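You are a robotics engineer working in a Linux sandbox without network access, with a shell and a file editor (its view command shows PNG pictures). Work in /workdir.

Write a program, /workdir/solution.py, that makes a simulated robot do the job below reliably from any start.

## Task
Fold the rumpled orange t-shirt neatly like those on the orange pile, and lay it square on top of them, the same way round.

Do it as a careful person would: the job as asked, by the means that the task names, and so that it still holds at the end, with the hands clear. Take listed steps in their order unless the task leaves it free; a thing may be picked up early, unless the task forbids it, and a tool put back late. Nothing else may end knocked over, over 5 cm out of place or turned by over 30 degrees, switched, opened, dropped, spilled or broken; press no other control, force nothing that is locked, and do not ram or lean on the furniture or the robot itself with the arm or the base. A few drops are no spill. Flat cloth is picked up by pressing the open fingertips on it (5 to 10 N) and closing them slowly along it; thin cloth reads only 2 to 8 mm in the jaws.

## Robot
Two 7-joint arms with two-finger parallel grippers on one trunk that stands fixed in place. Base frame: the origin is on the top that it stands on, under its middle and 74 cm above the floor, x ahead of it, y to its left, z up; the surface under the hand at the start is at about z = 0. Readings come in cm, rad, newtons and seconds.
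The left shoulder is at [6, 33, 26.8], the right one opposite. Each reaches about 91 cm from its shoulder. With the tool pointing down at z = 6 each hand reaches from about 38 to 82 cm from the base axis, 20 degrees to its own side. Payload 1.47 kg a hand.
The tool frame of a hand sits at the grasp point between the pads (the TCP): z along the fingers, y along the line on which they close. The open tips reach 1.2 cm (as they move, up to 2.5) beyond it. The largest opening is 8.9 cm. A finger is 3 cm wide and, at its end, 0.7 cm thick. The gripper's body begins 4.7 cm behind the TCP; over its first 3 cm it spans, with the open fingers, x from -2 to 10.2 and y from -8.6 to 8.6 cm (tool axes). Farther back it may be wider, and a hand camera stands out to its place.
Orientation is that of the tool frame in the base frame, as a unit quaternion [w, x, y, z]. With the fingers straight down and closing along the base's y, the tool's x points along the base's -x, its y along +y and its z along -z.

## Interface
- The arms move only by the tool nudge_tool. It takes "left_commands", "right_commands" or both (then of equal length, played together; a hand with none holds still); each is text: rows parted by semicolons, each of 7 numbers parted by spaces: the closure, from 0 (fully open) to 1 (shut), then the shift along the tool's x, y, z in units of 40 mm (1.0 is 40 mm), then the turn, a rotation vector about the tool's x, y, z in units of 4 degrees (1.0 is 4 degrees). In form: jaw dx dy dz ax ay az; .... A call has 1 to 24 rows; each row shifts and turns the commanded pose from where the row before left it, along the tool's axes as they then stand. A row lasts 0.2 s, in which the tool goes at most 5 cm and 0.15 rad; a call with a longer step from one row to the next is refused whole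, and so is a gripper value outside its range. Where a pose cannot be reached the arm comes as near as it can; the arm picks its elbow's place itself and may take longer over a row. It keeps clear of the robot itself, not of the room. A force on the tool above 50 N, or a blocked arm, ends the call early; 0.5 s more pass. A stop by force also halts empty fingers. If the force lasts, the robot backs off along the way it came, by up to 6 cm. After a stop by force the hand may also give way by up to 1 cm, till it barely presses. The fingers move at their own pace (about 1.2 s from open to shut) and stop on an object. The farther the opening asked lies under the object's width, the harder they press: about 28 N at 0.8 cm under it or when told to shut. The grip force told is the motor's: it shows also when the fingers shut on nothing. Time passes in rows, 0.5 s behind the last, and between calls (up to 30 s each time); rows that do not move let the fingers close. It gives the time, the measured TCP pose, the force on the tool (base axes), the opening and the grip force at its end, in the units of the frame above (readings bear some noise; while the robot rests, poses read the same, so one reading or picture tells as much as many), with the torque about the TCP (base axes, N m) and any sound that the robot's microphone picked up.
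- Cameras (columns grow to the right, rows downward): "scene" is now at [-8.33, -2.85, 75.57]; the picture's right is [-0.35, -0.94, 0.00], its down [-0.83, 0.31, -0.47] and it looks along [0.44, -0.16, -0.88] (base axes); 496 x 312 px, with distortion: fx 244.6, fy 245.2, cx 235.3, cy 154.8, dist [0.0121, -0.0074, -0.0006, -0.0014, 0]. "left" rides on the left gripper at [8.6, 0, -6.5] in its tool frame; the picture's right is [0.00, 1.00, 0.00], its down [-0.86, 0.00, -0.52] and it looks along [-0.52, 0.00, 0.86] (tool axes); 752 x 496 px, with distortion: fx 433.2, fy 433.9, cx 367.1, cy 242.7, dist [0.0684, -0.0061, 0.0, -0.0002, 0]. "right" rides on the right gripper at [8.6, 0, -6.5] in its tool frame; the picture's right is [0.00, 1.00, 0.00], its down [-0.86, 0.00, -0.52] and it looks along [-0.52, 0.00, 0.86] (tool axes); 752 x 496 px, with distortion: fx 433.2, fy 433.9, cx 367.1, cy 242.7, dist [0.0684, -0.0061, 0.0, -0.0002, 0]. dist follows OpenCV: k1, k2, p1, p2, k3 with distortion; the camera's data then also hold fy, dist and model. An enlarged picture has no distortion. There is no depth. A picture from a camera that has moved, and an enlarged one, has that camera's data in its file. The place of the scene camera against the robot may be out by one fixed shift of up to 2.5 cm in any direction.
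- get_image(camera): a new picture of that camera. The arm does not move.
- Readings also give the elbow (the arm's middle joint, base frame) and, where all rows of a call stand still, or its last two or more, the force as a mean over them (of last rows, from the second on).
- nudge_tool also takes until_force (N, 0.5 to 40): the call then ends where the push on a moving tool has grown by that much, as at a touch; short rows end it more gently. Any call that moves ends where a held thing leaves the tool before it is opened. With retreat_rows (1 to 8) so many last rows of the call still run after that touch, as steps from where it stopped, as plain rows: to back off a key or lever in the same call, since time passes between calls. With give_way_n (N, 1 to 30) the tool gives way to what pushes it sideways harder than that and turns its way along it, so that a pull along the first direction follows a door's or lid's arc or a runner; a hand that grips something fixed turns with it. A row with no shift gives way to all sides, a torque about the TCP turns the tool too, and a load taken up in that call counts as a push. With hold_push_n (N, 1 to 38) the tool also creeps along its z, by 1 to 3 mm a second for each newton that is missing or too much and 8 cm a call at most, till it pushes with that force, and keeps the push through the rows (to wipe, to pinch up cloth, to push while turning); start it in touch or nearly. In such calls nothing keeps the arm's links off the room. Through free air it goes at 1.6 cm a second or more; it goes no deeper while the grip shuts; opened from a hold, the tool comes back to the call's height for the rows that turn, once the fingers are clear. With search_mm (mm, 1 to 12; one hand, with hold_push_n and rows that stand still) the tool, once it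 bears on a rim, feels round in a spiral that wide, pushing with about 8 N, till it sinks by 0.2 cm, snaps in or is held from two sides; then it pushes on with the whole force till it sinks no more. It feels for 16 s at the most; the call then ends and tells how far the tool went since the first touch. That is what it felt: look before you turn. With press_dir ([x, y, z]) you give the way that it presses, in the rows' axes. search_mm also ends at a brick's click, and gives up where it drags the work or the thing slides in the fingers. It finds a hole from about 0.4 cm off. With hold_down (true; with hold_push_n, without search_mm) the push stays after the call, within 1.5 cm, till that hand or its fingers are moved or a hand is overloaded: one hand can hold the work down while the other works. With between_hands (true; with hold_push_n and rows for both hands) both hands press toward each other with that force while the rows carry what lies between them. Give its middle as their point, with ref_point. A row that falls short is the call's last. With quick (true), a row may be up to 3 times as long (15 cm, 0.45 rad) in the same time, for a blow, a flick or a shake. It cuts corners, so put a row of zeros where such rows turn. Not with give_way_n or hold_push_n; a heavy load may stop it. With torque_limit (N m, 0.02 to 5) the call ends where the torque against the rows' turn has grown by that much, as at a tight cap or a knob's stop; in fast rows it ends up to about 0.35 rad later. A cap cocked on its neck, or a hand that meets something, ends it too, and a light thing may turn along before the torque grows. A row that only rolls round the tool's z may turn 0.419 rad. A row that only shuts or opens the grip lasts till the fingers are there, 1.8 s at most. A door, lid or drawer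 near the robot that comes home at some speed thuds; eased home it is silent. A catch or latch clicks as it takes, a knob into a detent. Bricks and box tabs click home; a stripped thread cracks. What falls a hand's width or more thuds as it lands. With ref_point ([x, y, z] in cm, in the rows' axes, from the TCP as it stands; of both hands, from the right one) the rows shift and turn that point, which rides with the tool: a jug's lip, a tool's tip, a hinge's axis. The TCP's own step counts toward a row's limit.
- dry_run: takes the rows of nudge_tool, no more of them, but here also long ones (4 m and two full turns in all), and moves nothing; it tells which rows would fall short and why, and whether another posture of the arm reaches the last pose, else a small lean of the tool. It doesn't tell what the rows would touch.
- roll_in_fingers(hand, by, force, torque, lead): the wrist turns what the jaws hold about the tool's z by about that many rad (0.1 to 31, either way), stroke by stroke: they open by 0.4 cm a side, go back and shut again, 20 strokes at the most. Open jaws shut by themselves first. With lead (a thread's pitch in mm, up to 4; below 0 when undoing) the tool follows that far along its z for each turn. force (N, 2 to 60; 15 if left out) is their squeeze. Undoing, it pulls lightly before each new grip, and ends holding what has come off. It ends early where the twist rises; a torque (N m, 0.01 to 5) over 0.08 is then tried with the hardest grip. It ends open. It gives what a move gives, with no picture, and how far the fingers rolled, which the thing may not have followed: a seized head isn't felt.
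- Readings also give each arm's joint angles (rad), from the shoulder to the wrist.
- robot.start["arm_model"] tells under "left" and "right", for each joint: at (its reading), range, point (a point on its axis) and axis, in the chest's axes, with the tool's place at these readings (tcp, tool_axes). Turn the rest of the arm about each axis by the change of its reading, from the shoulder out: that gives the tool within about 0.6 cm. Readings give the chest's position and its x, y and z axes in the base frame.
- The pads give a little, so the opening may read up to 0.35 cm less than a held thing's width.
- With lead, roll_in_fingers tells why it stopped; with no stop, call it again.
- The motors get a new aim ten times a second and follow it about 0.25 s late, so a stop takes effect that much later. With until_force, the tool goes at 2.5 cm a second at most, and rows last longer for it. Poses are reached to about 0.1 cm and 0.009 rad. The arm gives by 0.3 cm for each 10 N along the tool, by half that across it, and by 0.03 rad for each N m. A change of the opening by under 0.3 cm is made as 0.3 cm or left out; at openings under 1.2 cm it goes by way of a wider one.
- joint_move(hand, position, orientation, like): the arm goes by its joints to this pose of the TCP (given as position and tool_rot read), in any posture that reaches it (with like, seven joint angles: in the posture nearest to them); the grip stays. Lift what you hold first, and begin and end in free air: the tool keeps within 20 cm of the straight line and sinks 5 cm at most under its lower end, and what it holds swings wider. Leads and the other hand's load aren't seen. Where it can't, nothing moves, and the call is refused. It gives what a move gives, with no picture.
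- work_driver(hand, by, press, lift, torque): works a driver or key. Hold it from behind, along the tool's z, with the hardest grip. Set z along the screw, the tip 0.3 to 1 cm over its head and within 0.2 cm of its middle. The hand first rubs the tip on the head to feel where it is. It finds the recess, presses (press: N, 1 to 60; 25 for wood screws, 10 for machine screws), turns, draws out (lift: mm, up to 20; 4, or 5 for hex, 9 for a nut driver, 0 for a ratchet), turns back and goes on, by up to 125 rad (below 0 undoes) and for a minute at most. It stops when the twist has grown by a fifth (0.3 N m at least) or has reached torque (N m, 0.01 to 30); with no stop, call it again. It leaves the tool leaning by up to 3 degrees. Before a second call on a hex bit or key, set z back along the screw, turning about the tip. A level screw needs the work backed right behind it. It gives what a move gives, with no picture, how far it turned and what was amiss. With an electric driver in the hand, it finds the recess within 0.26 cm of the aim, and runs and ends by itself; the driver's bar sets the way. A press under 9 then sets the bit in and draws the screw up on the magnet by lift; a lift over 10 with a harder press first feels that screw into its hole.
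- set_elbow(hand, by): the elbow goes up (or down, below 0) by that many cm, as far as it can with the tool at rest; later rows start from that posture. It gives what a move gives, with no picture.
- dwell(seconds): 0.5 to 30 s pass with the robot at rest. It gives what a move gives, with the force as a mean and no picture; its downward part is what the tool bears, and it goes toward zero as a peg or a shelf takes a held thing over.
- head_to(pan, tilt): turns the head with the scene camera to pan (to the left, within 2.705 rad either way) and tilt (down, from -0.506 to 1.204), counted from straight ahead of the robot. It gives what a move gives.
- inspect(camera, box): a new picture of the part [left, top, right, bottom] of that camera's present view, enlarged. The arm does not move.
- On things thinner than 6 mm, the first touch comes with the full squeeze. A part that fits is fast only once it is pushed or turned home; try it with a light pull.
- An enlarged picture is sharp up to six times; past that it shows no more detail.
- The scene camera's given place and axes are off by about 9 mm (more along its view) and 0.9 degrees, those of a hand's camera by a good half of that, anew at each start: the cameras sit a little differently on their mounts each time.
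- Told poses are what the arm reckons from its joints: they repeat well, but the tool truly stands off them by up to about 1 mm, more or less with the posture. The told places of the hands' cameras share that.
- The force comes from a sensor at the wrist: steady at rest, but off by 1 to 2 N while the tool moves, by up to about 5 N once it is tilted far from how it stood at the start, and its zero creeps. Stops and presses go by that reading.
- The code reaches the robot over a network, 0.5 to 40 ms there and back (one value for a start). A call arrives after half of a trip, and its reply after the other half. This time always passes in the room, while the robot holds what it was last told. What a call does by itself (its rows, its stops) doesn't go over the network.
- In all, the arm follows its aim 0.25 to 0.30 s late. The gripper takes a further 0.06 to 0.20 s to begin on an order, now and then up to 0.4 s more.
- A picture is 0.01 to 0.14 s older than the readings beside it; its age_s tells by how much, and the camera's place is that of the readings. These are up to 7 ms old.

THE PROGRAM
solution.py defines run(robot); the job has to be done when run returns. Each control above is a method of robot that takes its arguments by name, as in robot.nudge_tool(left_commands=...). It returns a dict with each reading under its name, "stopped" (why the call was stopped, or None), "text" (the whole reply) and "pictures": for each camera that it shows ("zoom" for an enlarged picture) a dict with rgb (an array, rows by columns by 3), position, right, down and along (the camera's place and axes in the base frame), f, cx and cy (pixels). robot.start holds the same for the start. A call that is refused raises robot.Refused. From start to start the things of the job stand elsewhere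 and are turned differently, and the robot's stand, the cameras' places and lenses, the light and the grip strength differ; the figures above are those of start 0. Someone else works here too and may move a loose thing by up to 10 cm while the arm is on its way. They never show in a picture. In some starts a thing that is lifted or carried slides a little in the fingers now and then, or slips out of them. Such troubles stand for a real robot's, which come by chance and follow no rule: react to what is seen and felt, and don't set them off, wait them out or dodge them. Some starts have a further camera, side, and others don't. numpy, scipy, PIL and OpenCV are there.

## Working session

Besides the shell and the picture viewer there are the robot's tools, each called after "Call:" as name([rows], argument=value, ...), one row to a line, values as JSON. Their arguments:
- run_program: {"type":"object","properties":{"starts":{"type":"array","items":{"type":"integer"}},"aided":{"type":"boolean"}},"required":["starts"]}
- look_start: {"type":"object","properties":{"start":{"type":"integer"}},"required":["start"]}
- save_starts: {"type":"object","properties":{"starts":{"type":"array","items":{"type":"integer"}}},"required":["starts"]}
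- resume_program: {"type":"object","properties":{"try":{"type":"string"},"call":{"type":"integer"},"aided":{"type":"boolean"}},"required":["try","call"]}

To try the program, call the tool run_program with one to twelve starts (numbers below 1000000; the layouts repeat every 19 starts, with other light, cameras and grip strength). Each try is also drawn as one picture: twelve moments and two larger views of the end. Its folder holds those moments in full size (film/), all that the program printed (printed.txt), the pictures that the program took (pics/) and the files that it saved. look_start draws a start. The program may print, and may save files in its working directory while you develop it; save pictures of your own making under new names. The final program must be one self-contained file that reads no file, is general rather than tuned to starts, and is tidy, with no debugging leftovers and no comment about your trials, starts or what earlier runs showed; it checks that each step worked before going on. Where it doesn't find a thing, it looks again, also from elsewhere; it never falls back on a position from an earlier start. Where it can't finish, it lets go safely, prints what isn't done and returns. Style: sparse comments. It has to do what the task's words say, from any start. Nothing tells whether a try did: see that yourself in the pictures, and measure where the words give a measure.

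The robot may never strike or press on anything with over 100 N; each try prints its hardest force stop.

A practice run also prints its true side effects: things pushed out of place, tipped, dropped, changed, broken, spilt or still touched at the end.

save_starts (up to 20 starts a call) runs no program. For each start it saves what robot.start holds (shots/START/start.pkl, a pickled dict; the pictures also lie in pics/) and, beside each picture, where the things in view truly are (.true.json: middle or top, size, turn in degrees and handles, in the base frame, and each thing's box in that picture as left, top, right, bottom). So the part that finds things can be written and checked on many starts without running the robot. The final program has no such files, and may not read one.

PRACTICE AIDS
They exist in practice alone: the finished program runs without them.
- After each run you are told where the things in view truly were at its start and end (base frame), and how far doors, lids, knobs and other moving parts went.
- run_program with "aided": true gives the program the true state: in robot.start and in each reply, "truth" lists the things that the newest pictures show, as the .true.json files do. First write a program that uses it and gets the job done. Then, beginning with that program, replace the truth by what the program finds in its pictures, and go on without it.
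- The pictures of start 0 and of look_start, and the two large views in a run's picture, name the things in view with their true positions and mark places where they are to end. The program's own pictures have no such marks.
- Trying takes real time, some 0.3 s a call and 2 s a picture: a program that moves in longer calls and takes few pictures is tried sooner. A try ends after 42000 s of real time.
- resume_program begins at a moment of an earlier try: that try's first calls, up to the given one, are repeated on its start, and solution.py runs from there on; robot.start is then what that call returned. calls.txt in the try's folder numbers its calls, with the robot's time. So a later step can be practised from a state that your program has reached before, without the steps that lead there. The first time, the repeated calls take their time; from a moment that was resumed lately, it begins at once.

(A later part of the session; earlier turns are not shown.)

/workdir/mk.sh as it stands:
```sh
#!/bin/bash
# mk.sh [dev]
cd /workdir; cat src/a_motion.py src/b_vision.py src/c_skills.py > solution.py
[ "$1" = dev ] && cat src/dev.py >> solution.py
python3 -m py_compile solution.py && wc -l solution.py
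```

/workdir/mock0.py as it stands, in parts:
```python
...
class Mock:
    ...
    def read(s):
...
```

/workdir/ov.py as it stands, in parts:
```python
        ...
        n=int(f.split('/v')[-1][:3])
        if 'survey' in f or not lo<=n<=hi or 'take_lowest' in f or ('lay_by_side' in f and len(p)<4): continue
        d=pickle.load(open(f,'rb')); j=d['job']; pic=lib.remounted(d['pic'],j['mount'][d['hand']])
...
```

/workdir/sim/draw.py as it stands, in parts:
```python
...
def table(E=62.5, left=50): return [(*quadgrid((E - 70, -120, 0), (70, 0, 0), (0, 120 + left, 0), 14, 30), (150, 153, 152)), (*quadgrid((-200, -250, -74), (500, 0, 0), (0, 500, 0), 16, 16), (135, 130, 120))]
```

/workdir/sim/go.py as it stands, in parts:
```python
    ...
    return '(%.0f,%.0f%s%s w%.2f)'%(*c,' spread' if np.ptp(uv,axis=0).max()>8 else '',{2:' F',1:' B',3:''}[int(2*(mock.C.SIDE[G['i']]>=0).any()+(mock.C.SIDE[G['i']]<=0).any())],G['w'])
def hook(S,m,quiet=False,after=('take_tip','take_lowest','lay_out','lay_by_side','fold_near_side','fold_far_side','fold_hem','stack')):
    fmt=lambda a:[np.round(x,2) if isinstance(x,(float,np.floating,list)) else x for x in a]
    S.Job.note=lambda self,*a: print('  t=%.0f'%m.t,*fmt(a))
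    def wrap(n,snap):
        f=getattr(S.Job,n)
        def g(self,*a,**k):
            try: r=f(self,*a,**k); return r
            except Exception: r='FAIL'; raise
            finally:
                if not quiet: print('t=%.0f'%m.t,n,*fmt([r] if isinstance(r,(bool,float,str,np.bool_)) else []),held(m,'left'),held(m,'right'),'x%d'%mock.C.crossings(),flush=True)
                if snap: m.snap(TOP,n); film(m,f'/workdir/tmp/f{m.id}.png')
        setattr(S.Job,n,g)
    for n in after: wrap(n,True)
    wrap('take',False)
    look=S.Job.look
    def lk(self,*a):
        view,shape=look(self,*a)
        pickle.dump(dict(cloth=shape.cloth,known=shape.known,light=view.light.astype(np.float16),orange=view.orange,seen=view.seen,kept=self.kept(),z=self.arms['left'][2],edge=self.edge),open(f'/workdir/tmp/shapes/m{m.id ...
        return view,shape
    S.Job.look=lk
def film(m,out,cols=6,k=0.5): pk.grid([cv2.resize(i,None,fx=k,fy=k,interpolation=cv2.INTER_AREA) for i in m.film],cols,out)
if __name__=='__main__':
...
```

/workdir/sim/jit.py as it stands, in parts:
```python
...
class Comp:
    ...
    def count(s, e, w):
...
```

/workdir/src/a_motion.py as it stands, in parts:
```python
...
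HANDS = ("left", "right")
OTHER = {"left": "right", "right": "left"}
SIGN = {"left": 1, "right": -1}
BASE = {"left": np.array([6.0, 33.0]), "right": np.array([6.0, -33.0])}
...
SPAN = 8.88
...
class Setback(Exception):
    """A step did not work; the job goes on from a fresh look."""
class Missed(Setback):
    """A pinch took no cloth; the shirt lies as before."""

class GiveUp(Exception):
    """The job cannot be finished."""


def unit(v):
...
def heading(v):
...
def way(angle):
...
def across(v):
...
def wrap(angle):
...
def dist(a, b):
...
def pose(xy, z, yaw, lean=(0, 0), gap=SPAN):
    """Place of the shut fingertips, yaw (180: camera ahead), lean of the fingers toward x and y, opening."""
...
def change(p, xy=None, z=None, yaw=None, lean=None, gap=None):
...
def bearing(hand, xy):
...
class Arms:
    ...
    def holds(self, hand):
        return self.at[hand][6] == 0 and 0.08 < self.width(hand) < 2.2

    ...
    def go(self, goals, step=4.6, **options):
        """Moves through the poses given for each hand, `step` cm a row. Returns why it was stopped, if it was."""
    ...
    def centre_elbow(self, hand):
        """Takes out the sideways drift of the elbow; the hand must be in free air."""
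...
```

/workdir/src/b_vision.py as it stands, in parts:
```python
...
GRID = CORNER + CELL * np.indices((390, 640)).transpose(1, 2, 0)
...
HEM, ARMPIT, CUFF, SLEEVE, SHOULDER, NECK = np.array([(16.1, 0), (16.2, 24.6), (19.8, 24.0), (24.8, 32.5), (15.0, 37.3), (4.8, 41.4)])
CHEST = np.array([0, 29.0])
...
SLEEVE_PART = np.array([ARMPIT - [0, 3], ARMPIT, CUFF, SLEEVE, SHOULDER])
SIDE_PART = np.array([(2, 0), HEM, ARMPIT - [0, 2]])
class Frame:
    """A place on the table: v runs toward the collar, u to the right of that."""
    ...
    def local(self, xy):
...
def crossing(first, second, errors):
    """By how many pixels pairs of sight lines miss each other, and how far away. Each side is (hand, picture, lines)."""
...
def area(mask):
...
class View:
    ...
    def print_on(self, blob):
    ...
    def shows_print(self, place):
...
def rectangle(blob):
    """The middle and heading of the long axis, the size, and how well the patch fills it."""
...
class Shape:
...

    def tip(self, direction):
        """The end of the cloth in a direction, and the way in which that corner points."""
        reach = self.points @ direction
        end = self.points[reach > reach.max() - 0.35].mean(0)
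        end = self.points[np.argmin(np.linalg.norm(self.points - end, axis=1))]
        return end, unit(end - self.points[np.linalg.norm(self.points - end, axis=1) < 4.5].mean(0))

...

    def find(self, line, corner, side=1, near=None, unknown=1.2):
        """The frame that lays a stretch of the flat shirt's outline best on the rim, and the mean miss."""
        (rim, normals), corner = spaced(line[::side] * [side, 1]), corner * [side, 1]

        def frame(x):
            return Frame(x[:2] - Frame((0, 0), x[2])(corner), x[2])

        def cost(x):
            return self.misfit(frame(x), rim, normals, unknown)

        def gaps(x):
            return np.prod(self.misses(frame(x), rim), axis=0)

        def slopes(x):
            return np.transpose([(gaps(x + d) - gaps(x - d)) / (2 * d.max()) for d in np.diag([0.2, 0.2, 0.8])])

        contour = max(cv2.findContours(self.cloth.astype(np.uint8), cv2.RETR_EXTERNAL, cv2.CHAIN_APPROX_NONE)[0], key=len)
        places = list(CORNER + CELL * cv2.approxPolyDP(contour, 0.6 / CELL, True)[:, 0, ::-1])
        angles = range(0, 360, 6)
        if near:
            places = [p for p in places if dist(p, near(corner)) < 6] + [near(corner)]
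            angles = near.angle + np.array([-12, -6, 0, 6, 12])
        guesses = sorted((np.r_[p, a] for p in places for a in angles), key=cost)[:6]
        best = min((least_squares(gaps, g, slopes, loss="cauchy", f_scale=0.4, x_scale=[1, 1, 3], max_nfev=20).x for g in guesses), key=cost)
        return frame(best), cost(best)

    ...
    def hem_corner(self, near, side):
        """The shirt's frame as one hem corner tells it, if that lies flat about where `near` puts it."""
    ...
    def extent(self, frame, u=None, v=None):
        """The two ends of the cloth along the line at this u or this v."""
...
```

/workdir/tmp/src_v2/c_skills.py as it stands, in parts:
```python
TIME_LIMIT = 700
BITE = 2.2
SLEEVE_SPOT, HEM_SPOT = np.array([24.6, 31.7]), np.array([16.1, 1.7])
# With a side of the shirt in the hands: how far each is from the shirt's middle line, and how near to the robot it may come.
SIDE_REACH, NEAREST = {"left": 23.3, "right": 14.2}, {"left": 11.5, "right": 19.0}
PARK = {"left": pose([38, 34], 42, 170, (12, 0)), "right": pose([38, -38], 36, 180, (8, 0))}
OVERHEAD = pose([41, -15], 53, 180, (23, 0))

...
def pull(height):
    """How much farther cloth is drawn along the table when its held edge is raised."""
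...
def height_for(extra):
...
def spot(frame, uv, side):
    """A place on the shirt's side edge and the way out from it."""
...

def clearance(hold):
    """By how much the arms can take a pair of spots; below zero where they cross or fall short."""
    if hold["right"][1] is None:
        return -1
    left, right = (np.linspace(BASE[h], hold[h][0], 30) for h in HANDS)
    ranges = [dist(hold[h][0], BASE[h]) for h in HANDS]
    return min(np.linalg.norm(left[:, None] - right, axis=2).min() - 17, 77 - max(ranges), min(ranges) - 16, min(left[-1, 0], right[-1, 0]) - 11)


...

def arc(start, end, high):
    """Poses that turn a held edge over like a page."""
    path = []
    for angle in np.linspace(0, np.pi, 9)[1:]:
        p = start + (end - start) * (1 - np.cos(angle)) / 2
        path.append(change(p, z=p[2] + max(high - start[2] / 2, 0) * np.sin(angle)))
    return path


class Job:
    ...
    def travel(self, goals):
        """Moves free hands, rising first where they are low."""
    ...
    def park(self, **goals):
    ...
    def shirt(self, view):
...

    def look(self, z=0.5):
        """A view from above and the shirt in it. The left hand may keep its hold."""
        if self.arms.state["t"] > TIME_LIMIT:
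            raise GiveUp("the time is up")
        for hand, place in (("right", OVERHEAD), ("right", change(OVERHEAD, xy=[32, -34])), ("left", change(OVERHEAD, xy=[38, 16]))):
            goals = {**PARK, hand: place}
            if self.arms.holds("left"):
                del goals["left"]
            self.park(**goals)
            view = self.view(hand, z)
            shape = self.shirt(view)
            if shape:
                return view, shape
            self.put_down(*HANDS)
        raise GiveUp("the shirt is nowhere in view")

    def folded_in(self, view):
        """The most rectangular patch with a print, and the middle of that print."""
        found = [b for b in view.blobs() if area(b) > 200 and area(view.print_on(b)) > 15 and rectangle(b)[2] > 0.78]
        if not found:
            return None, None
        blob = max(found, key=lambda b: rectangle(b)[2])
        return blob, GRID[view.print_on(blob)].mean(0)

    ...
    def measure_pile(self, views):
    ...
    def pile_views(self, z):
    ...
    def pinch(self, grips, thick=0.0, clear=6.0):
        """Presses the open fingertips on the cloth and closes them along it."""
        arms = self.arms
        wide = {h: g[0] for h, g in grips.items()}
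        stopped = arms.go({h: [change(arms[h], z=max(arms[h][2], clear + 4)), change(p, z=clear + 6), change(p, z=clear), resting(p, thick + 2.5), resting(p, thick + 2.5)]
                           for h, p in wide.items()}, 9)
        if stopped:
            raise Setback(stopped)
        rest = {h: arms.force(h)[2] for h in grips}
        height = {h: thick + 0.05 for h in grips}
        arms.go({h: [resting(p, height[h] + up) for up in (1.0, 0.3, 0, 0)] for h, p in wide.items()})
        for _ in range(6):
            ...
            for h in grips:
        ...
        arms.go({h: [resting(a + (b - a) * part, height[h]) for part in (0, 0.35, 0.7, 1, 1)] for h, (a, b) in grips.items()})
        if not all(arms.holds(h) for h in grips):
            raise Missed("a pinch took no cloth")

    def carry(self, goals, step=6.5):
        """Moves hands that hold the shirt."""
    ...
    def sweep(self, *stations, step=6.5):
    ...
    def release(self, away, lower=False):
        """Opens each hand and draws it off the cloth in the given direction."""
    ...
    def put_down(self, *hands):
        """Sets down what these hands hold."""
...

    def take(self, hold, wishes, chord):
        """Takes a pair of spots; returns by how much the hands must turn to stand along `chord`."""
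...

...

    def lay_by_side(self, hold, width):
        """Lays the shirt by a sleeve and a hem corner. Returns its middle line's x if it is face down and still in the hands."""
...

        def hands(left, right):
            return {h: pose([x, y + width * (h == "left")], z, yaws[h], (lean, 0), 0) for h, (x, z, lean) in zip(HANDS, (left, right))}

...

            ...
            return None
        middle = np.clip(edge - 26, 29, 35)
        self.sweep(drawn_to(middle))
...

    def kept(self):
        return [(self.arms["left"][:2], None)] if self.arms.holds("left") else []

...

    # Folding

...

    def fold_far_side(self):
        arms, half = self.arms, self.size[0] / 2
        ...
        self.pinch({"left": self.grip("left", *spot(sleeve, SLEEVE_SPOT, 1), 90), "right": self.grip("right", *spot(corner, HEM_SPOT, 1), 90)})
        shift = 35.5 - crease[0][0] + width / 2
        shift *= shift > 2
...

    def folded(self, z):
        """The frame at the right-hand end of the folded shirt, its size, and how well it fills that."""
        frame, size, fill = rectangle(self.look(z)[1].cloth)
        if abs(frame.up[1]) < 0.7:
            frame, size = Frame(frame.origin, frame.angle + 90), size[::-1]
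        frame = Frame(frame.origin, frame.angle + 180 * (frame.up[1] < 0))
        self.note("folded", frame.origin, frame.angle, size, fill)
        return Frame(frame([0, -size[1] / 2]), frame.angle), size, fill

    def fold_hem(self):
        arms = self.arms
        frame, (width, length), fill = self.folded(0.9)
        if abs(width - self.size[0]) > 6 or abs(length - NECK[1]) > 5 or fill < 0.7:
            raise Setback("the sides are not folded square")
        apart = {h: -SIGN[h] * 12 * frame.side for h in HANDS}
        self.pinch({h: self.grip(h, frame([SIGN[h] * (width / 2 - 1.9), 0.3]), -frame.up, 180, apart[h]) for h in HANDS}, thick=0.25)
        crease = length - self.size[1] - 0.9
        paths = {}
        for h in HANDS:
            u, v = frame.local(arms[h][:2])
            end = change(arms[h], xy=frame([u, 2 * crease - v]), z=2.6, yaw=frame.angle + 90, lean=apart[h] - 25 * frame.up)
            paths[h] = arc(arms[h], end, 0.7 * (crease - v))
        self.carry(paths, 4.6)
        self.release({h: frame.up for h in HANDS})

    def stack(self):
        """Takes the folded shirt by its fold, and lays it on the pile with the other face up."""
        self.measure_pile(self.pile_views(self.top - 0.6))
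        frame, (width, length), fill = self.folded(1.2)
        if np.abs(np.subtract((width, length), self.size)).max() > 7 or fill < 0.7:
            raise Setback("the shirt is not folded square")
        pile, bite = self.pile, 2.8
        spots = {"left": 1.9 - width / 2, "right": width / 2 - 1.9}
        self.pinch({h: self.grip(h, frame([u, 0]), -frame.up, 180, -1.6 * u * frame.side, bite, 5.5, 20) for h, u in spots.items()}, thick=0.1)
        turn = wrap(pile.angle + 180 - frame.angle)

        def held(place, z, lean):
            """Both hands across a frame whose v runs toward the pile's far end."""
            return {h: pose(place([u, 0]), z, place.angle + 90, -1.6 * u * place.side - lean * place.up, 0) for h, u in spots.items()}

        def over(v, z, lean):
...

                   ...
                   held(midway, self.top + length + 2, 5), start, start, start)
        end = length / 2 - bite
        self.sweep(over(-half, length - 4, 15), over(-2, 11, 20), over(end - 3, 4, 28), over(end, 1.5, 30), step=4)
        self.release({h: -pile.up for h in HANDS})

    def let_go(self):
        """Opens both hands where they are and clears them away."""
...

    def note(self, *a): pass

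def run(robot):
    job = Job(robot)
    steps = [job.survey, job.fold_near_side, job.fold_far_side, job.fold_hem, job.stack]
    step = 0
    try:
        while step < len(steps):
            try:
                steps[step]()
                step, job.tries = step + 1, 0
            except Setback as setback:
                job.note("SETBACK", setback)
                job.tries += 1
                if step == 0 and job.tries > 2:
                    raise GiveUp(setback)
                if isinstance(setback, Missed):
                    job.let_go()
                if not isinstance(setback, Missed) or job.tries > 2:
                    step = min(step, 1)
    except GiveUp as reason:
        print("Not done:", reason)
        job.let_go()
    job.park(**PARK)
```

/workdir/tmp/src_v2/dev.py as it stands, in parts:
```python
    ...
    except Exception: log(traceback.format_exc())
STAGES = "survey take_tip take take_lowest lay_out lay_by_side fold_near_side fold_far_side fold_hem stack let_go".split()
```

```bash
cd /workdir; python3 - <<'E'
p='src/b_vision.py'; s=open(p).read()
s=s.replace("near=None, unknown=1.2):","near=None, unknown=0.7):")
open(p,'w').write(s)

p='src/c_skills.py'; s=open(p).read()
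def between(a,b,new):
    global s
    i=s.index(a); j=s.index(b,i); s=s[:i]+new+s[j:]
def rep(a,b):
    global s
    assert s.count(a)==1,(a,s.count(a)); s=s.replace(a,b)
rep('{"left": 23.3, "right": 14.2}','{"left": 24.0, "right": 14.2}')
between('def clearance(hold):','def arc(','''def within_reach(left, right):
    """Whether the arms can be at these two places without crossing."""
    arms = [np.linspace(BASE[h], place, 30) for h, place in zip(HANDS, (left, right))]
    return (np.linalg.norm(arms[0][:, None] - arms[1], axis=2).min() > 17 and min(left[0], right[0]) > 11
            and all(15 < dist(arm[0], arm[-1]) < 78 for arm in arms))


''')
between('    def look(self, z=0.5):','    def folded_in(','''    def look(self, z=0.5):
        """A view from above and the shirt in it. The right hand may keep its hold."""
        if self.arms.state["t"] > TIME_LIMIT:
            raise GiveUp("the time is up")
        places = [("left", [42, -10])] * self.arms.holds("right") + [("right", [41, -15]), ("right", [32, -34]), ("left", [38, 16])]
        for hand, xy in places:
            self.put_down(hand)
            self.park(**{h: change(OVERHEAD, xy=xy) if h == hand else PARK[h] for h in HANDS if not self.arms.holds(h)})
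            view = self.view(hand, z)
            shape = self.shirt(view)
            if shape:
                return view, shape
        raise Lost("the shirt is not on the table")

''')
rep('''        if not all(arms.holds(h) for h in grips):
            raise Missed("a pinch took no cloth")
''','''        if not all(arms.holds(h) for h in grips):
            self.release({h: np.zeros(2) for h in grips})
            raise Missed("a pinch took no cloth")
''')
rep('''        if stopped:
            raise Setback(stopped)
        rest =''','''        if stopped or any(dist(arms[h], p) > 1.5 for h, p in wide.items()):
            raise Missed(stopped or "a hand fell short of the cloth")
        rest =''')
between('    def take(self, hold, wishes, chord):','    def lay_by_side(','''    def take_corner(self, corners, tips):
        """Takes the shirt with the right hand, by a flat hem corner or else by something that sticks out."""
        options = [(c, {}, {}) for c in corners] + [(t, {"bite": 3.0, "gap": 5.4}, {"thick": 0.7, "clear": 10}) for t in tips]
        options = [o for o in options if 15 < dist(o[0][0], BASE["right"]) < 74 and o[0][0][0] > 9]
        if not options:
            raise GiveUp("no part of the shirt can be reached")
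        (end, outward), size, depth = options[self.tries % len(options)]
        self.put_down("right")
        self.travel({"left": PARK["left"]})
        lean = (min(3 * (end[0] - 18), 0), 0)
        self.pinch({"right": self.grip("right", end, outward, bearing("right", end) + 160, lean, **size)}, **depth)

    def hoist(self, hand):
        """Lets the shirt hang from one hand, clear of the pile. Returns the place under it."""
        arms, other, room = self.arms, OTHER[hand], self.room()
        place = np.array([min(self.edge - 9, 50), min(room - 9, 6)])
        yaw = bearing(hand, place) + np.clip(arms[hand][3] - bearing(hand, arms[hand]), 130, 230)
        high = pose(place, 54, yaw, (10, 0), 0)
        lifted = change(arms[hand], z=max(arms[hand][2], 50 if arms[hand][1] > room - 2 else 25))
        self.carry({hand: [lifted, high, high, high], other: [change(arms[other], z=max(arms[other][2], 20), gap=SPAN), PARK[other]]}, 7.5)
        arms.centre_elbow(other)
        return place

    def bring_back(self):
        """Lays what the left hand holds on the free part of the table."""
        self.hoist("left")
        self.carry({"left": pose([26, -22], 4, 150, (0, 0), 0)})
        self.put_down("left")

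    def take_off_pile(self):
        self.travel({"right": PARK["right"]})
        grip = self.grip("left", self.pile([0, -2]), self.pile.side, bearing("left", self.pile.origin) + 180, bite=2.7, gap=5.4)
        self.pinch({"left": grip}, thick=self.top + 2, clear=self.top + 9)
        self.bring_back()

    def lay_by_lowest(self):
        """Hangs the shirt from the right hand, takes what hung lowest with the left, and lays it out between them."""
        start, end = self.hoist("right"), np.array([25, min(self.room() - 52, -39)])
        back = unit(start - end)
        low, watch = pose(end, 17, heading(back) + 90, (0, 0), 0), pose(start + [1, 0] - 7 * back, 38, 180, (18, 0))
        self.carry({"right": [(self.arms["right"] + low) / 2, low, low], "left": [PARK["left"], (PARK["left"] + watch) / 2, watch]}, 6)
        shape = self.shirt(self.view("left"))
        tip, outward = shape.tip(back) if shape else (end, back)
        if dist(tip, end) < 20:
            self.put_down("right")
            raise Missed("the shirt did not unfold")
        self.pinch({"left": self.grip("left", tip, outward, heading(back) + 90)}, thick=0.1)
        self.lay_out(min(dist(tip, end) + 4, 46))

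    def lay_out(self, length):
        """Hangs the shirt between the hands and draws it over the far edge onto the table; the left hand then lets go."""
        arms, edge, middle = self.arms, self.edge, min(self.room() - 26.5, -12.5)

        def line(x, z, lean):
            return {h: pose([x, middle + SIGN[h] * length / 2], z, 165 + 5 * SIGN[h], (lean, 0), 0) for h in HANDS}

        self.sweep({h: change(arms[h], z=max(arms[h][2], 14)) for h in HANDS}, line(edge - 12, 44, 15), line(edge + 1, 46, 20), line(edge + 1, 46, 20))
        self.sweep(line(edge + 3, 5, 22), line(edge - 8, 4, 15), line(23, height_for(23 + DEPTH - min(edge - 3.5, 47)), 0))
        self.put_down("left")

''')
rep('BITE = 2.2\n','BITE = 2.2\nDEPTH = 31.5\n')
between('    def lay_by_side(','        def hands(left, right):','''    def lay_by_side(self, sleeve, corner):
        """Lays the shirt by a sleeve and the hem corner below it; with no `corner`, the right hand has that already.

        Returns the x of its middle line if it is face down and still in the hands."""
        arms, edge = self.arms, self.edge
        spots = {"left": sleeve, "right": corner} if corner else {"left": sleeve}
        wish = heading(sleeve[0] - (corner[0] if corner else arms["right"][:2]))
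        self.put_down(*spots)
        self.pinch({h: self.grip(h, *s, wish) for h, s in spots.items()})
        ahead, width = SIDE_REACH["left"] - SIDE_REACH["right"], SLEEVE_SPOT[1] - HEM_SPOT[1]
        y = np.clip(self.room() - 1.5 - NECK[1], -40, -28) + HEM_SPOT[1]

''')
rep('z, yaws[h], (lean, 0), 0) for h, (x, z, lean)','z, 90, (lean, 0), 0) for h, (x, z, lean)')
rep('np.clip(edge - 26, 29, 35)','np.clip(edge - 27.5, 29, 35)')
between('    def kept(self):','    # Folding','''    def held_spot(self, frame, side):
        """Where on the shirt the right hand has hold, as a flat sleeve tells it; u counts toward that sleeve."""
        hand = self.arms["right"]
        return frame.local(hand[:2] + pull(hand[2]) * unit(hand[:2] - frame(SLEEVE * [side, 1]))) * [side, 1]

    def side_hold(self, view, shape, sleeves):
        """A flat sleeve and the hem corner below it, if possible on the side that turns the shirt face down."""
        face_up = any(view.shows_print(frame(CHEST)) for frame in sleeves.values())
        for side, frame in sorted(sleeves.items(), key=lambda s: s[0], reverse=face_up):
            sleeve, corner = spot(frame, SLEEVE_SPOT, side), shape.hem_corner(frame, side)
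            corner = corner and spot(corner, HEM_SPOT, side)
            if self.arms.holds("right") and dist(self.held_spot(frame, side), HEM_SPOT) < 10 and within_reach(sleeve[0], self.arms["right"][:2]):
                return sleeve, None
            if corner and within_reach(sleeve[0], corner[0]):
                return sleeve, corner

    def other_sleeve(self, sleeves):
        """The flat sleeve, if the right hand has the other."""
        for side, frame in sleeves.items() if self.arms.holds("right") else ():
            sleeve = spot(frame, SLEEVE_SPOT, side)
            if dist(self.held_spot(frame, side), SLEEVE_SPOT * [-1, 1]) < 14 and within_reach(sleeve[0], self.arms["right"][:2]):
                return sleeve

    def spread(self):
        """Lays the shirt out by ever better corners, till it lies face down with its near side in the hands."""
        arms, by_sleeves = self.arms, False
        if arms.holds("left") and not arms.holds("right"):
            self.bring_back()
        if arms.holds("left"):
            self.release({"left": np.zeros(2)})
        if arms.holds("right") and not self.tries:
            self.lay_by_lowest()
        while True:
            view, shape = self.look()
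            sleeves = shape.sleeves()
            hold, sleeve = self.side_hold(view, shape, sleeves), self.other_sleeve(sleeves)
            by_sleeves = sleeve and not by_sleeves
            self.note("seen", list(sleeves), *[self.held_spot(f, s) for s, f in sleeves.items()], "side" if hold else "sleeves" if by_sleeves else "corner")
            if hold:
                middle = self.lay_by_side(*hold)
                if middle:
                    return middle
            elif by_sleeves:
                self.pinch({"left": self.grip("left", *sleeve, 140)})
                self.lay_out(44.5)
            else:
                hem = shape.hem()
                corners = [(hem, 1), (hem, -1)] + [(shape.hem_corner(frame, side), side) for side, frame in sleeves.items()]
                tips = sorted(shape.tips(), key=lambda t: -t[0][0] * arms.holds("right"))
                self.take_corner([spot(frame, HEM_SPOT, side) for frame, side in corners if frame], tips)
                self.lay_by_lowest()
            self.tries = 0

''')
between('    def fold_far_side(self):','        shift = 35.5','''    def draw_in(self, frame):
        """Draws a sleeve that hangs over the far edge onto the table. Returns its spot."""
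        place = frame([frame.local([self.edge - 1.8, frame(CHEST)[1]])[0], SLEEVE_SPOT[1]])
        self.pinch({"left": self.grip("left", place + BITE * frame.up, frame.up, 180)})
        held = self.arms["left"]
        end = change(held, xy=held[:2] - (spot(frame, SLEEVE_SPOT, 1)[0][0] - self.edge + 4) * frame.side, z=1.8)
        self.carry({"left": [change(held, z=2.5), end]}, 3)
        self.release({"left": np.zeros(2)})
        return self.look()[1].tip(unit(frame.side + 0.25 * frame.up), frame(SLEEVE_SPOT))[0], frame.side

    def fold_far_side(self):
        arms, half = self.arms, self.size[0] / 2
        view, shape = self.look()
        frame, miss = shape.find(SIDE_PART, HEM, 1, Frame(shape.tip(way(-45))[0] - [HEM[0], 0], 90), 0.4)
        near = np.array([shape.extent(frame, v=v)[0] for v in (5, 32)])
        collar = [shape.extent(frame, u=u)[1] for u in (-NECK[0], NECK[0])]
        self.note("near fold", frame.origin, frame.angle, miss, near, collar, area(view.print_on(shape.cloth)))
        if miss > 0.35 or np.abs(near + half).max() > 2.7 or min(collar) < NECK[1] - 2 or area(view.print_on(shape.cloth)) > 8:
            raise Setback("the first side is not folded square")
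        width = 2 * half + np.clip(-0.6 * (near[1] + half), -0.8, 0.8)
        crease = [frame([side + width + 0.3, at]) for side, at in zip(near, (5, 32))]
        outward = -across(unit(crease[1] - crease[0]))
        fit, miss = shape.find(SLEEVE_PART, SLEEVE, 1, frame, 0.4)
        sleeve = spot(fit if miss < 0.35 else frame, SLEEVE_SPOT, 1)
        if sleeve[0][0] > self.edge + 2.5:
            sleeve = self.draw_in(frame)
        self.pinch({"left": self.grip("left", *sleeve, 90), "right": self.grip("right", *spot(frame, HEM_SPOT, 1), 90)})
''')
between('    def folded(self, z):','        turn = wrap(pile.angle','''    def folded(self, z):
        """The folded shirt, the frame at its right-hand end, its size, and how well it fills that."""
        shape = self.look(z)[1]
        frame, size, fill = rectangle(shape.cloth)
        if abs(frame.up[1]) < 0.7:
            frame, size = Frame(frame.origin, frame.angle + 90), size[::-1]
        frame = Frame(frame.origin, frame.angle + 180 * (frame.up[1] < 0))
        self.note("folded", frame.origin, frame.angle, size, fill)
        return shape, Frame(frame([0, -size[1] / 2]), frame.angle), size, fill

    def end_corners(self, shape, frame):
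        """For each hand, the (u, v) of the folded shirt's right-hand end next to a corner."""
        ends = shape.extent(frame, v=4) + [1.9, -1.9]
        return {h: np.array([u, shape.extent(frame, u=u)[0]]) for h, u in zip(HANDS, ends[::-1])}

    def fold_hem(self):
        arms = self.arms
        shape, frame, (width, length), fill = self.folded(0.9)
        if abs(width - self.size[0] - 0.5) > 3 or abs(length - NECK[1] - 1) > 3.5 or fill < 0.8:
            raise Setback("the sides are not folded square")
        apart = {h: -SIGN[h] * 12 * frame.side for h in HANDS}
        ends = self.end_corners(shape, frame)
        grips = {h: self.grip(h, frame(ends[h]), -frame.up, 180, apart[h]) for h in HANDS}
        yaws = {h: frame.angle + 90 for h in HANDS}
        if abs(grips["left"][0][3] - yaws["left"]) > 35:
            grips["left"] = self.grip("left", frame(ends["left"] + [1.9, 1.7]), frame.side, 90, apart["left"] / 2 - 24 * frame.up)
            yaws["left"] = grips["left"][0][3] - SIDE_TURN
        self.pinch(grips, thick=0.25)
        crease = length - self.size[1] - 0.9
        paths = {}
        for h in HANDS:
            u, v = frame.local(arms[h][:2])
            end = change(arms[h], xy=frame([u, 2 * crease - v]), z=2.6, yaw=yaws[h], lean=apart[h] - 25 * frame.up)
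            paths[h] = arc(arms[h], end, 0.7 * (crease - v))
        self.carry(paths, 4.6)
        self.release({h: frame.up for h in HANDS})

    def stack(self):
        """Takes the folded shirt by its fold, and lays it on the pile with the other face up."""
        self.measure_pile(self.pile_views(self.top - 0.6))
        shape, frame, (width, length), fill = self.folded(1.2)
        if np.abs(np.subtract((width, length), self.size) - 0.5).max() > 3 or fill < 0.78:
            raise Setback("the shirt is not folded square")
        pile, bite, ends = self.pile, 2.8, self.end_corners(shape, frame)
        self.pinch({h: self.grip(h, frame(uv), -frame.up, 180, -1.6 * uv[0] * frame.side, bite, 5.5, 20) for h, uv in ends.items()}, thick=0.1)
''')
rep('''pose(place([u, 0]), z, place.angle + 90, -1.6 * u * place.side - lean * place.up, 0) for h, u in spots.items()}''',
    '''pose(place([u, 0]), z, place.angle + 90, -1.6 * u * place.side - lean * place.up, 0) for h, (u, _) in ends.items()}''')
rep('end = length / 2 - bite\n','end = (length - np.mean([v for _, v in ends.values()])) / 2 - bite + 1.4\n')
rep('''    def let_go(self):''','''    def check_pile(self):
        former, half = self.mark, self.size / 2
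        for view in self.pile_views(self.top + 1.4):
            blob, mark = self.folded_in(view)
            if blob is not None:
                jutting = np.percentile(np.abs(self.pile.local(GRID[blob])), 99.8, axis=0) - half
                self.note("on pile", self.pile.local(mark) - self.pile.local(former), jutting, rectangle(blob)[1:])
                if dist(mark, former) < 4 and jutting.max() < 2.7:
                    return
        raise Lost("the shirt does not lie square on the pile")

    def let_go(self):''')
between('def run(robot):','    job.park(**PARK)','''def run(robot):
    job = Job(robot)
    steps = [(job.survey, "find the pile"), (job.take_off_pile, "take the shirt off the pile"), (job.fold_near_side, "spread the shirt and fold one side"),
             (job.fold_far_side, "fold the other side"), (job.fold_hem, "fold the hem up"), (job.stack, "lay it on the pile"), (job.check_pile, "check it")]
    step = setbacks = 0
    try:
        while step < len(steps):
            try:
                steps[step][0]()
                step, job.tries = max(step + 1, 2), 0
            except (Setback, robot.Refused) as setback:
                job.note("SETBACK", setback)
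                setbacks += 1
                job.tries = job.tries + 1 if isinstance(setback, Missed) or step < 2 else 0
                if setbacks > 25 or step < 2 and job.tries > 2:
                    raise GiveUp(setback)
                if isinstance(setback, Lost):
                    step = 1
                elif not 0 < job.tries < 3:
                    step = min(step, 2)
    except GiveUp as reason:
        print("Not done: %s (%s)." % (", ".join(name for _, name in steps[step:]), reason))
        job.let_go()
''')
rep("OVERHEAD = pose","SIDE_TURN = 0\nOVERHEAD = pose")
open(p,'w').write(s)

p='src/a_motion.py'; s=open(p).read()
rep('''class GiveUp(''','''class Lost(Setback):
    """The shirt has to be looked for on the pile."""


class GiveUp(''')
open(p,'w').write(s)
p='src/b_vision.py'; s=open(p).read()
rep('''    def tip(self, direction):
        """The end of the cloth in a direction, and the way in which that corner points."""
        reach = self.points @ direction
''','''    def tip(self, direction, near=None):
        """The end of the cloth in a direction, and the way in which that corner points."""
        reach = self.points @ direction
        if near is not None:
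            reach -= 100 * (np.abs((self.points - near) @ across(direction)) > 8)
''')
open(p,'w').write(s)
p='src/dev.py'; s=open(p).read()
between('STAGES = "','".split()','STAGES = "survey take_corner take_off_pile bring_back lay_by_lowest lay_out lay_by_side draw_in fold_near_side fold_far_side fold_hem stack check_pile let_go')
open(p,'w').write(s)
p='sim/go.py'; s=open(p).read()
rep("('take_tip','take_lowest','lay_out','lay_by_side','fold_near_side','fold_far_side','fold_hem','stack')","('take_corner','bring_back','lay_out','lay_by_side','draw_in','fold_near_side','fold_far_side','fold_hem','stack')")
rep("wrap('take',False)","wrap('pinch',False)")
between("    look=S.Job.look","def film","")
open(p,'w').write(s)
E
sed -i "s/'take_lowest' in f/'lowest' in f/" ov.py
./mk.sh; (cd sim; timeout 570 python3 go.py 7 > ../tmp/o7.txt 2>&1 & timeout 570 python3 go.py 14 > ../tmp/o14.txt 2>&1; wait); cat tmp/o7.txt tmp/o14.txt | cut -c1-200
```

```text
1024 solution.py
t=16 fold_near_side FAIL - - x8541
RESULT 7 {'ok': False, 'edges': [12.5, -36.1, 17.9, -33.5], 'size': [28.3, 21.5], 'neck': [18.0, -29.7], 'over': 7, 'fill': 0.77, 'top': -2.1} t=16 awake=7 real=15
Traceback (most recent call last):
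  File "/workdir/sim/go.py", line 33, in <module>
    try: S.run(m)
         ~~~~~^^^
  File "/workdir/tmp/all.py", line 1009, in run
    steps[step][0]()
    ~~~~~~~~~~~~~~^^
  File "/workdir/sim/go.py", line 21, in g
    try: r=f(self,*a,**k); return r
           ~^^^^^^^^^^^^^
  File "/workdir/tmp/all.py", line 873, in fold_near_side
    arms, middle = self.arms, self.spread()
                              ~~~~~~~~~~~^^
  File "/workdir/tmp/all.py", line 850, in spread
    view, shape = self.look()
                  ~~~~~~~~~^^
  File "/workdir/tmp/all.py", line 582, in look
    places = [("left", [42, -10])] * self.arms.holds("right") + [("right", [41, -15]), ("right", [32, -34]), ("left", [38, 16])]
             ~~~~~~~~~~~~~~~~~~~~~~^~~~~~~~~~~~~~~~~~~~~~~~~~
TypeError: can't multiply sequence by non-int of type 'numpy.bool'
t=16 fold_near_side FAIL - - x52
RESULT 14 {'ok': False, 'edges': [-6.6, -33.0, -6.1, -31.2], 'size': [23.5, 20.7], 'neck': [2.3, -28.9], 'over': 5, 'fill': 0.7, 'top': 4.9} t=16 awake=1 real=2
Traceback (most recent call last):
  File "/workdir/sim/go.py", line 33, in <module>
    try: S.run(m)
         ~~~~~^^^
  File "/workdir/tmp/all.py", line 1009, in run
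    steps[step][0]()
    ~~~~~~~~~~~~~~^^
  File "/workdir/sim/go.py", line 21, in g
    try: r=f(self,*a,**k); return r
           ~^^^^^^^^^^^^^
  File "/workdir/tmp/all.py", line 873, in fold_near_side
    arms, middle = self.arms, self.spread()
                              ~~~~~~~~~~~^^
  File "/workdir/tmp/all.py", line 850, in spread
    view, shape = self.look()
                  ~~~~~~~~~^^
  File "/workdir/tmp/all.py", line 582, in look
    places = [("left", [42, -10])] * self.arms.holds("right") + [("right", [41, -15]), ("right", [32, -34]), ("left", [38, 16])]
             ~~~~~~~~~~~~~~~~~~~~~~^~~~~~~~~~~~~~~~~~~~~~~~~~
TypeError: can't multiply sequence by non-int of type 'numpy.bool'
```

```bash
cd /workdir; sed -i 's/return self.at\[hand\]\[6\] == 0 and 0.08 < self.width(hand) < 2.2/return bool(self.at[hand][6] == 0 and 0.08 < self.width(hand) < 2.2)/' src/a_motion.py
./mk.sh; (cd sim; timeout 570 python3 go.py 0 > ../tmp/o7.txt 2>&1 & timeout 570 python3 go.py 14 > ../tmp/o14.txt 2>&1; wait); cat tmp/o7.txt tmp/o14.txt | cut -c1-200
```

```text
1024 solution.py
  t=17 seen [] corner
t=26 pinch - (14,19 w0.55) x6141
t=26 take_corner - (14,19 w0.55) x6141
t=37 pinch (-23,31 w0.34) (14,19 w0.55) x3850
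t=46 lay_out - (14,19 w0.55) x1933
  t=47 seen [] corner
t=59 pinch - (-14,1 w0.34) x6406
t=59 take_corner - (-14,1 w0.34) x6406
t=70 pinch (22,33 w0.34) (-14,1 w0.34) x4630
t=78 lay_out - (-14,1 w0.34) x2505
  t=82 seen [] corner
t=93 pinch - (-23,32 w0.34) x4017
t=93 take_corner - (-23,32 w0.34) x4017
t=106 pinch (15,1 w0.34) (-23,32 w0.34) x2687
t=114 lay_out - (-23,32 w0.34) x2767
  t=117 seen [] corner
t=129 pinch - (23,31 w0.34) x3894
t=129 take_corner - (23,31 w0.34) x3894
   ! t=133.6 BOXES         right [ -1. -53.  30.   6.]
   ! t=133.6 SIGN             [ -1. -61.  35.] [ 32. -35.  30.] [-1.9  1.4  2.5  2.5 -0.7  1.9  1.2]
   ! t=136.7 BOXES         right [-12. -55.  21.   6.]
   ! t=136.7 SIGN             [-10. -58.  24.] [ 25. -47.  19.] [-2.3  1.8  2.3  2.7 -1.   2.1  1. ]
   ! t=139.7 BOXES         right [-12. -55.  21.   6.]
   ! t=139.7 SIGN             [-10. -58.  24.] [ 25. -47.  19.] [-2.3  1.8  2.3  2.7 -1.   2.1  1. ]
t=140 pinch (-14,1 w0.34) (23,31 w0.34) x2902
   ! t=144.1 BOXES         right [ 14. -62.  30.   6.]
   ! t=145.1 SIGN             [  1. -62.  33.] [ 47. -43.   7.] [-1.9  1.4  1.7  2.5 -1.5  1.3  1. ]
   ! t=147.2 BOXES         right [-13. -56.  28.   6.]
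t=149 lay_out - (23,31 w0.34) x2248
   ! t=148.7 SIGN             [-14. -54.  32.] [ 23. -43.  15.] [-2.5  1.5  2.2  2.8 -0.9  1.8  0.7]
  t=152 seen [-1] [-21.6  30.5] sleeves
   ! t=151.9 BOXES         right [-13. -56.  28.   6.]
   ! t=151.9 SIGN             [-14. -54.  32.] [ 23. -43.  15.] [-2.5  1.5  2.2  2.8 -0.9  1.8  0.7]
   ! t=155.5 BOXES         right [-13. -56.  28.   6.]
   ! t=155.5 SIGN             [-14. -54.  32.] [ 23. -43.  15.] [-2.5  1.5  2.2  2.8 -0.9  1.8  0.7]
t=157 pinch (-24,32 w0.34) (23,31 w0.34) x2363
   ! t=161.9 SIGN             [ -3. -53.  47.] [ 41. -44.   9.] [-2.2  0.8  1.8  2.7 -1.   0.9  0.7]
t=165 lay_out - (23,31 w0.34) x2049
   ! t=165.3 SIGN             [-17. -47.  40.] [ 23. -44.  15.] [-2.8  1.2  2.3  2.8 -0.7  1.5  0.5]
  t=168 seen [] corner
   ! t=168.5 SIGN             [-17. -46.  41.] [ 23. -44.  13.] [-2.8  1.2  2.2  2.9 -0.8  1.4  0.5]
   ! t=171.6 SIGN             [-17. -46.  41.] [ 23. -45.  12.] [-2.8  1.2  2.2  2.9 -0.8  1.4  0.5]
t=177 pinch - (-15,2 w0.22) x3747
t=177 take_corner - (-15,2 w0.22) x3747
t=189 pinch (23,32 w0.34) (-15,2 w0.22) x4652
t=197 lay_out - (-15,2 w0.22) x2183
  t=200 seen [] corner
t=212 pinch - (-23,32 w0.34) x3140
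t=212 take_corner - (-23,32 w0.34) x3140
   ! t=217.1 POST       right -0.3 [-0.9 -1.   0.4  2.6  0.4  1.5 -0.6] [ 30. -38.  27.] [ -5. -14.  47.]
   ! t=220.2 POST       right -0.4 [-1.1 -0.9  0.4  2.8  0.4  1.2 -0.5] [ 25. -47.  19.] [ -1. -13.  48.]
t=223 pinch (15,1 w0.34) (-23,32 w0.34) x3220
   ! t=223.7 POST       right -0.4 [-1.1 -0.9  0.4  2.8  0.4  1.2 -0.5] [ 25. -47.  19.] [ -1. -13.  48.]
   ! t=229.3 POST       right -1.7 [-1.2 -1.   0.6  2.9  0.5  1.3 -0.6] [ 26. -43.  14.] [ -0. -12.  47.]
t=232 lay_out - (-23,32 w0.34) x2826
   ! t=232.3 POST       right -1.7 [-1.2 -1.   0.6  2.9  0.5  1.3 -0.6] [ 23. -43.  15.] [ -0. -12.  47.]
  t=235 seen [-1] [-22.   33.1] sleeves
   ! t=235.3 POST       right -1.7 [-1.2 -1.   0.6  2.9  0.5  1.3 -0.6] [ 23. -43.  15.] [ -0. -12.  47.]
   ! t=238.9 POST       right -1.7 [-1.2 -1.   0.6  2.9  0.5  1.3 -0.6] [ 23. -43.  15.] [ -0. -12.  47.]
t=240 pinch (24,31 w0.34) (-23,32 w0.34) x2731
t=249 lay_out - (-23,32 w0.34) x1860
  t=252 seen [] corner
   ! t=256.3 SIGN             [-12. -47.  46.] [ 26. -44.  16.] [-2.7  1.   2.3  2.7 -0.6  1.4  0.3]
t=264 pinch - (-14,1 w0.34) x2928
t=264 take_corner - (-14,1 w0.34) x2928
   ! t=267.8 SIGN             [  1. -53.  48.] [ 37. -24.  39.] [-1.9  0.9  2.6  2.2 -0.5  1.6  0.3]
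   ! t=270.9 SIGN             [-17. -49.  37.] [ 25. -47.  19.] [-2.7  1.3  2.3  2.7 -0.8  1.6  0.7]
   ! t=274.1 SIGN             [-17. -49.  37.] [ 25. -47.  19.] [-2.7  1.3  2.3  2.7 -0.8  1.6  0.7]
t=275 pinch (21,33 spread w0.40) (-14,1 w0.34) x4248
t=283 lay_out - (-14,1 w0.34) x3418
  t=287 seen [] corner
   ! t=290.9 SIGN             [-13. -47.  45.] [ 26. -42.  16.] [-2.7  1.   2.4  2.8 -0.6  1.4  0.3]
t=298 pinch - (-22,31 w0.34) x3906
t=298 take_corner - (-22,31 w0.34) x3906
   ! t=302.4 SIGN             [  1. -53.  48.] [ 37. -24.  39.] [-1.9  0.9  2.6  2.2 -0.5  1.6  0.3]
   ! t=305.5 SIGN             [-17. -49.  37.] [ 25. -47.  19.] [-2.7  1.3  2.3  2.7 -0.8  1.6  0.7]
   ! t=308.7 SIGN             [-17. -49.  37.] [ 25. -47.  19.] [-2.7  1.3  2.3  2.7 -0.8  1.6  0.7]
t=310 pinch (16,6 spread w0.35) (-22,31 w0.34) x4866
t=318 lay_out - (-22,31 w0.34) x4528
  t=321 seen [] corner
   ! t=325.6 SIGN             [-14. -47.  43.] [ 24. -41.  16.] [-2.7  1.1  2.4  2.8 -0.6  1.4  0.3]
t=333 pinch - (-14,2 w0.34) x5705
t=333 take_corner - (-14,2 w0.34) x5705
   ! t=333.8 SIGN             [  2. -54.  47.] [ 31. -23.  18.] [-1.9  0.9  2.5  2.7 -0.6  1.3 -0.4]
   ! t=337.3 SIGN             [  2. -54.  48.] [ 37. -24.  39.] [-1.9  0.9  2.6  2.2 -0.5  1.6  0.3]
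   ! t=340.4 SIGN             [-17. -50.  36.] [ 25. -47.  19.] [-2.6  1.4  2.3  2.7 -0.8  1.6  0.7]
   ! t=343.6 SIGN             [-17. -50.  36.] [ 25. -47.  19.] [-2.6  1.4  2.3  2.7 -0.8  1.6  0.7]
t=344 pinch (22,32 w0.34) (-14,2 w0.34) x3400
t=353 lay_out - (-14,2 w0.34) x2481
  t=356 seen [1] [9.4 5.1] side
t=362 pinch (-23,32 w0.34) (-14,2 w0.34) x2439
t=371 lay_by_side - - x1190
   ! t=371.5 SIGN             [ -9. -47.  48.] [ 25. -32.  28.] [-2.5  0.9  2.8  2.5 -0.2  1.7  1.5]
  t=376 seen [-1] [-55.9  27. ] corner
t=385 pinch - (-17,34 w0.34) x1282
t=385 take_corner - (-17,34 w0.34) x1282
t=398 pinch (14,1 w0.34) (-17,34 w0.34) x2723
t=406 lay_out - (-17,34 w0.34) x3230
  t=409 seen [-1] [-13.2  39. ] sleeves
t=414 pinch (24,31 w0.34) (-17,34 w0.34) x3437
t=423 lay_out - (-17,34 w0.34) x2743
  t=426 seen [] corner
t=438 pinch - (-14,2 w0.34) x3707
t=438 take_corner - (-14,2 w0.34) x3707
t=449 pinch (22,32 w0.35) (-14,2 w0.34) x4021
t=457 lay_out - (-14,2 w0.34) x2182
  t=461 seen [1] [13.2  1.9] side
t=466 pinch (-24,32 w0.34) (-14,2 w0.34) x2386
t=475 lay_by_side - - x1027
  t=479 seen [-1] [-55.8  21.5] corner
t=488 pinch - (22,31 w0.34) x1241
t=488 take_corner - (22,31 w0.34) x1241
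t=500 pinch (-15,1 w0.34) (22,31 w0.34) x3414
t=508 lay_out - (22,31 w0.34) x3633
  t=17 seen [] corner
t=26 pinch - (-11,7 spread w0.90) x83
t=26 take_corner - (-11,7 spread w0.90) x83
   ! t=32.8 PRESS right 67
   ! t=33.0 PRESS right 52
t=34 fold_near_side FAIL - - x17721
  t=34 SETBACK the shirt did not unfold
  t=38 seen [] corner
t=46 pinch FAIL - - x17899
t=46 take_corner FAIL - - x17899
t=46 fold_near_side FAIL - - x17899
  t=46 SETBACK a pinch took no cloth
  t=48 seen [] corner
t=56 pinch - (-22,31 w0.34) x17529
t=56 take_corner - (-22,31 w0.34) x17529
t=67 pinch (18,13 spread w0.43) (-22,31 w0.34) x5180
t=75 lay_out - (-22,31 w0.34) x4913
  t=78 seen [] corner
t=90 pinch - (19,26 w0.34) x6522
t=90 take_corner - (19,26 w0.34) x6522
   ! t=93.4 SIGN             [ -1. -46.  52.] [ 34. -16.  43.] [ 1.  -0.7 -0.3  2.1 -0.2  1.6 -0.1]
t=101 pinch (-14,1 w0.34) (19,26 w0.34) x6450
t=109 lay_out - (19,26 w0.34) x3471
  t=112 seen [] corner
t=124 pinch - (-23,31 w0.34) x6304
t=124 take_corner - (-23,31 w0.34) x6304
   ! t=128.0 SIGN             [ -8. -47.  49.] [ 31. -25.  36.] [ 0.7 -0.9 -0.3  2.4 -0.2  1.5  0.7]
t=135 pinch (14,1 w0.36) (-23,31 w0.34) x5689
   ! t=135.6 SIGN             [-15. -46.  43.] [ 26. -44.  23.] [ 0.4 -1.1 -0.6  2.6 -0.5  1.6  0.5]
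t=143 lay_out - (-23,31 w0.34) x3547
  t=147 seen [] corner
t=159 pinch - (23,31 w0.34) x4307
t=159 take_corner - (23,31 w0.34) x4307
t=169 pinch (-13,1 w0.35) (23,31 w0.34) x4054
t=178 lay_out - (23,31 w0.34) x2754
  t=181 seen [-1] [-22.3  34.8] sleeves
t=186 pinch (-24,32 w0.34) (23,31 w0.34) x2779
t=194 lay_out - (23,31 w0.34) x2201
  t=198 seen [] corner
t=210 pinch - (14,1 w0.34) x3775
t=210 take_corner - (14,1 w0.34) x3775
   ! t=213.5 SIGN             [ -6. -47.  50.] [ 32. -21.  40.] [ 0.8 -0.8 -0.2  2.3 -0.2  1.5 -0. ]
t=221 pinch (-24,32 w0.34) (14,1 w0.34) x3974
t=230 lay_out - (14,1 w0.34) x968
  t=233 seen [] corner
t=245 pinch - (23,31 w0.34) x4066
t=245 take_corner - (23,31 w0.34) x4066
   ! t=248.6 SIGN             [ -1. -47.  52.] [ 34. -16.  43.] [ 1.  -0.7 -0.3  2.1 -0.3  1.6 -0.1]
t=256 pinch (-23,28 spread w0.34) (23,31 w0.34) x3869
t=265 lay_out - (23,31 w0.34) x4490
  t=268 seen [] corner
   ! t=272.9 SIGN             [ -8. -47.  50.] [ 28. -30.  17.] [ 0.7 -0.9 -0.5  2.8 -0.3  1.2 -0.2]
t=279 pinch - (11,7 spread w0.34) x5384
t=279 take_corner - (11,7 spread w0.34) x5384
   ! t=279.6 SIGN             [  1. -48.  52.] [ 31. -20.  12.] [ 1.1 -0.7 -0.6  2.8 -0.4  1.  -0.7]
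   ! t=282.7 SIGN             [  0. -48.  52.] [ 34. -16.  43.] [ 1.1 -0.7 -0.3  2.1 -0.3  1.6 -0. ]
   ! t=286.0 SIGN             [-11. -46.  47.] [ 25. -44.   6.] [ 0.4 -0.9 -1.3  3.  -1.1  0.9  0.5]
t=288 fold_near_side FAIL - - x14337
  t=288 SETBACK the shirt did not unfold
  t=291 seen [] corner
t=298 pinch - (-14,12 w0.41) x14499
t=298 take_corner - (-14,12 w0.41) x14499
t=310 pinch (23,31 w0.34) (-14,12 w0.41) x6007
t=318 lay_out - (-14,12 w0.41) x3028
  t=322 seen [] corner
t=333 pinch - (11,6 spread w0.39) x7787
t=333 take_corner - (11,6 spread w0.39) x7787
t=343 pinch (23,31 w0.34) (11,6 spread w0.39) x5178
t=352 lay_out - (11,6 spread w0.39) x2805
  t=355 seen [] corner
t=367 pinch - (-13,1 w0.34) x7830
t=367 take_corner - (-13,1 w0.34) x7830
t=378 pinch (21,33 spread w0.35) (-13,1 w0.34) x4046
t=386 lay_out - (-13,1 w0.34) x3855
  t=389 seen [] corner
t=401 pinch - (-23,31 w0.34) x6027
t=401 take_corner - (-23,31 w0.34) x6027
t=412 pinch (14,1 w0.34) (-23,31 w0.34) x3149
t=420 lay_out - (-23,31 w0.34) x3318
  t=424 seen [] corner
t=435 pinch - (23,31 w0.34) x4811
t=435 take_corner - (23,31 w0.34) x4811
t=446 pinch (-14,1 w0.34) (23,31 w0.34) x2192
t=454 lay_out - (23,31 w0.34) x2460
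  t=457 seen [] corner
t=469 pinch - (-24,32 w0.34) x4427
t=469 take_corner - (-24,32 w0.34) x4427
t=481 pinch (15,1 w0.22) (-24,32 w0.34) x3978
t=489 lay_out - (-24,32 w0.34) x2257
  t=492 seen [-1] [-23.   33.6] sleeves
t=497 pinch (24,32 w0.34) (-24,32 w0.34) x2364
t=506 lay_out - (-24,32 w0.34) x1783
```

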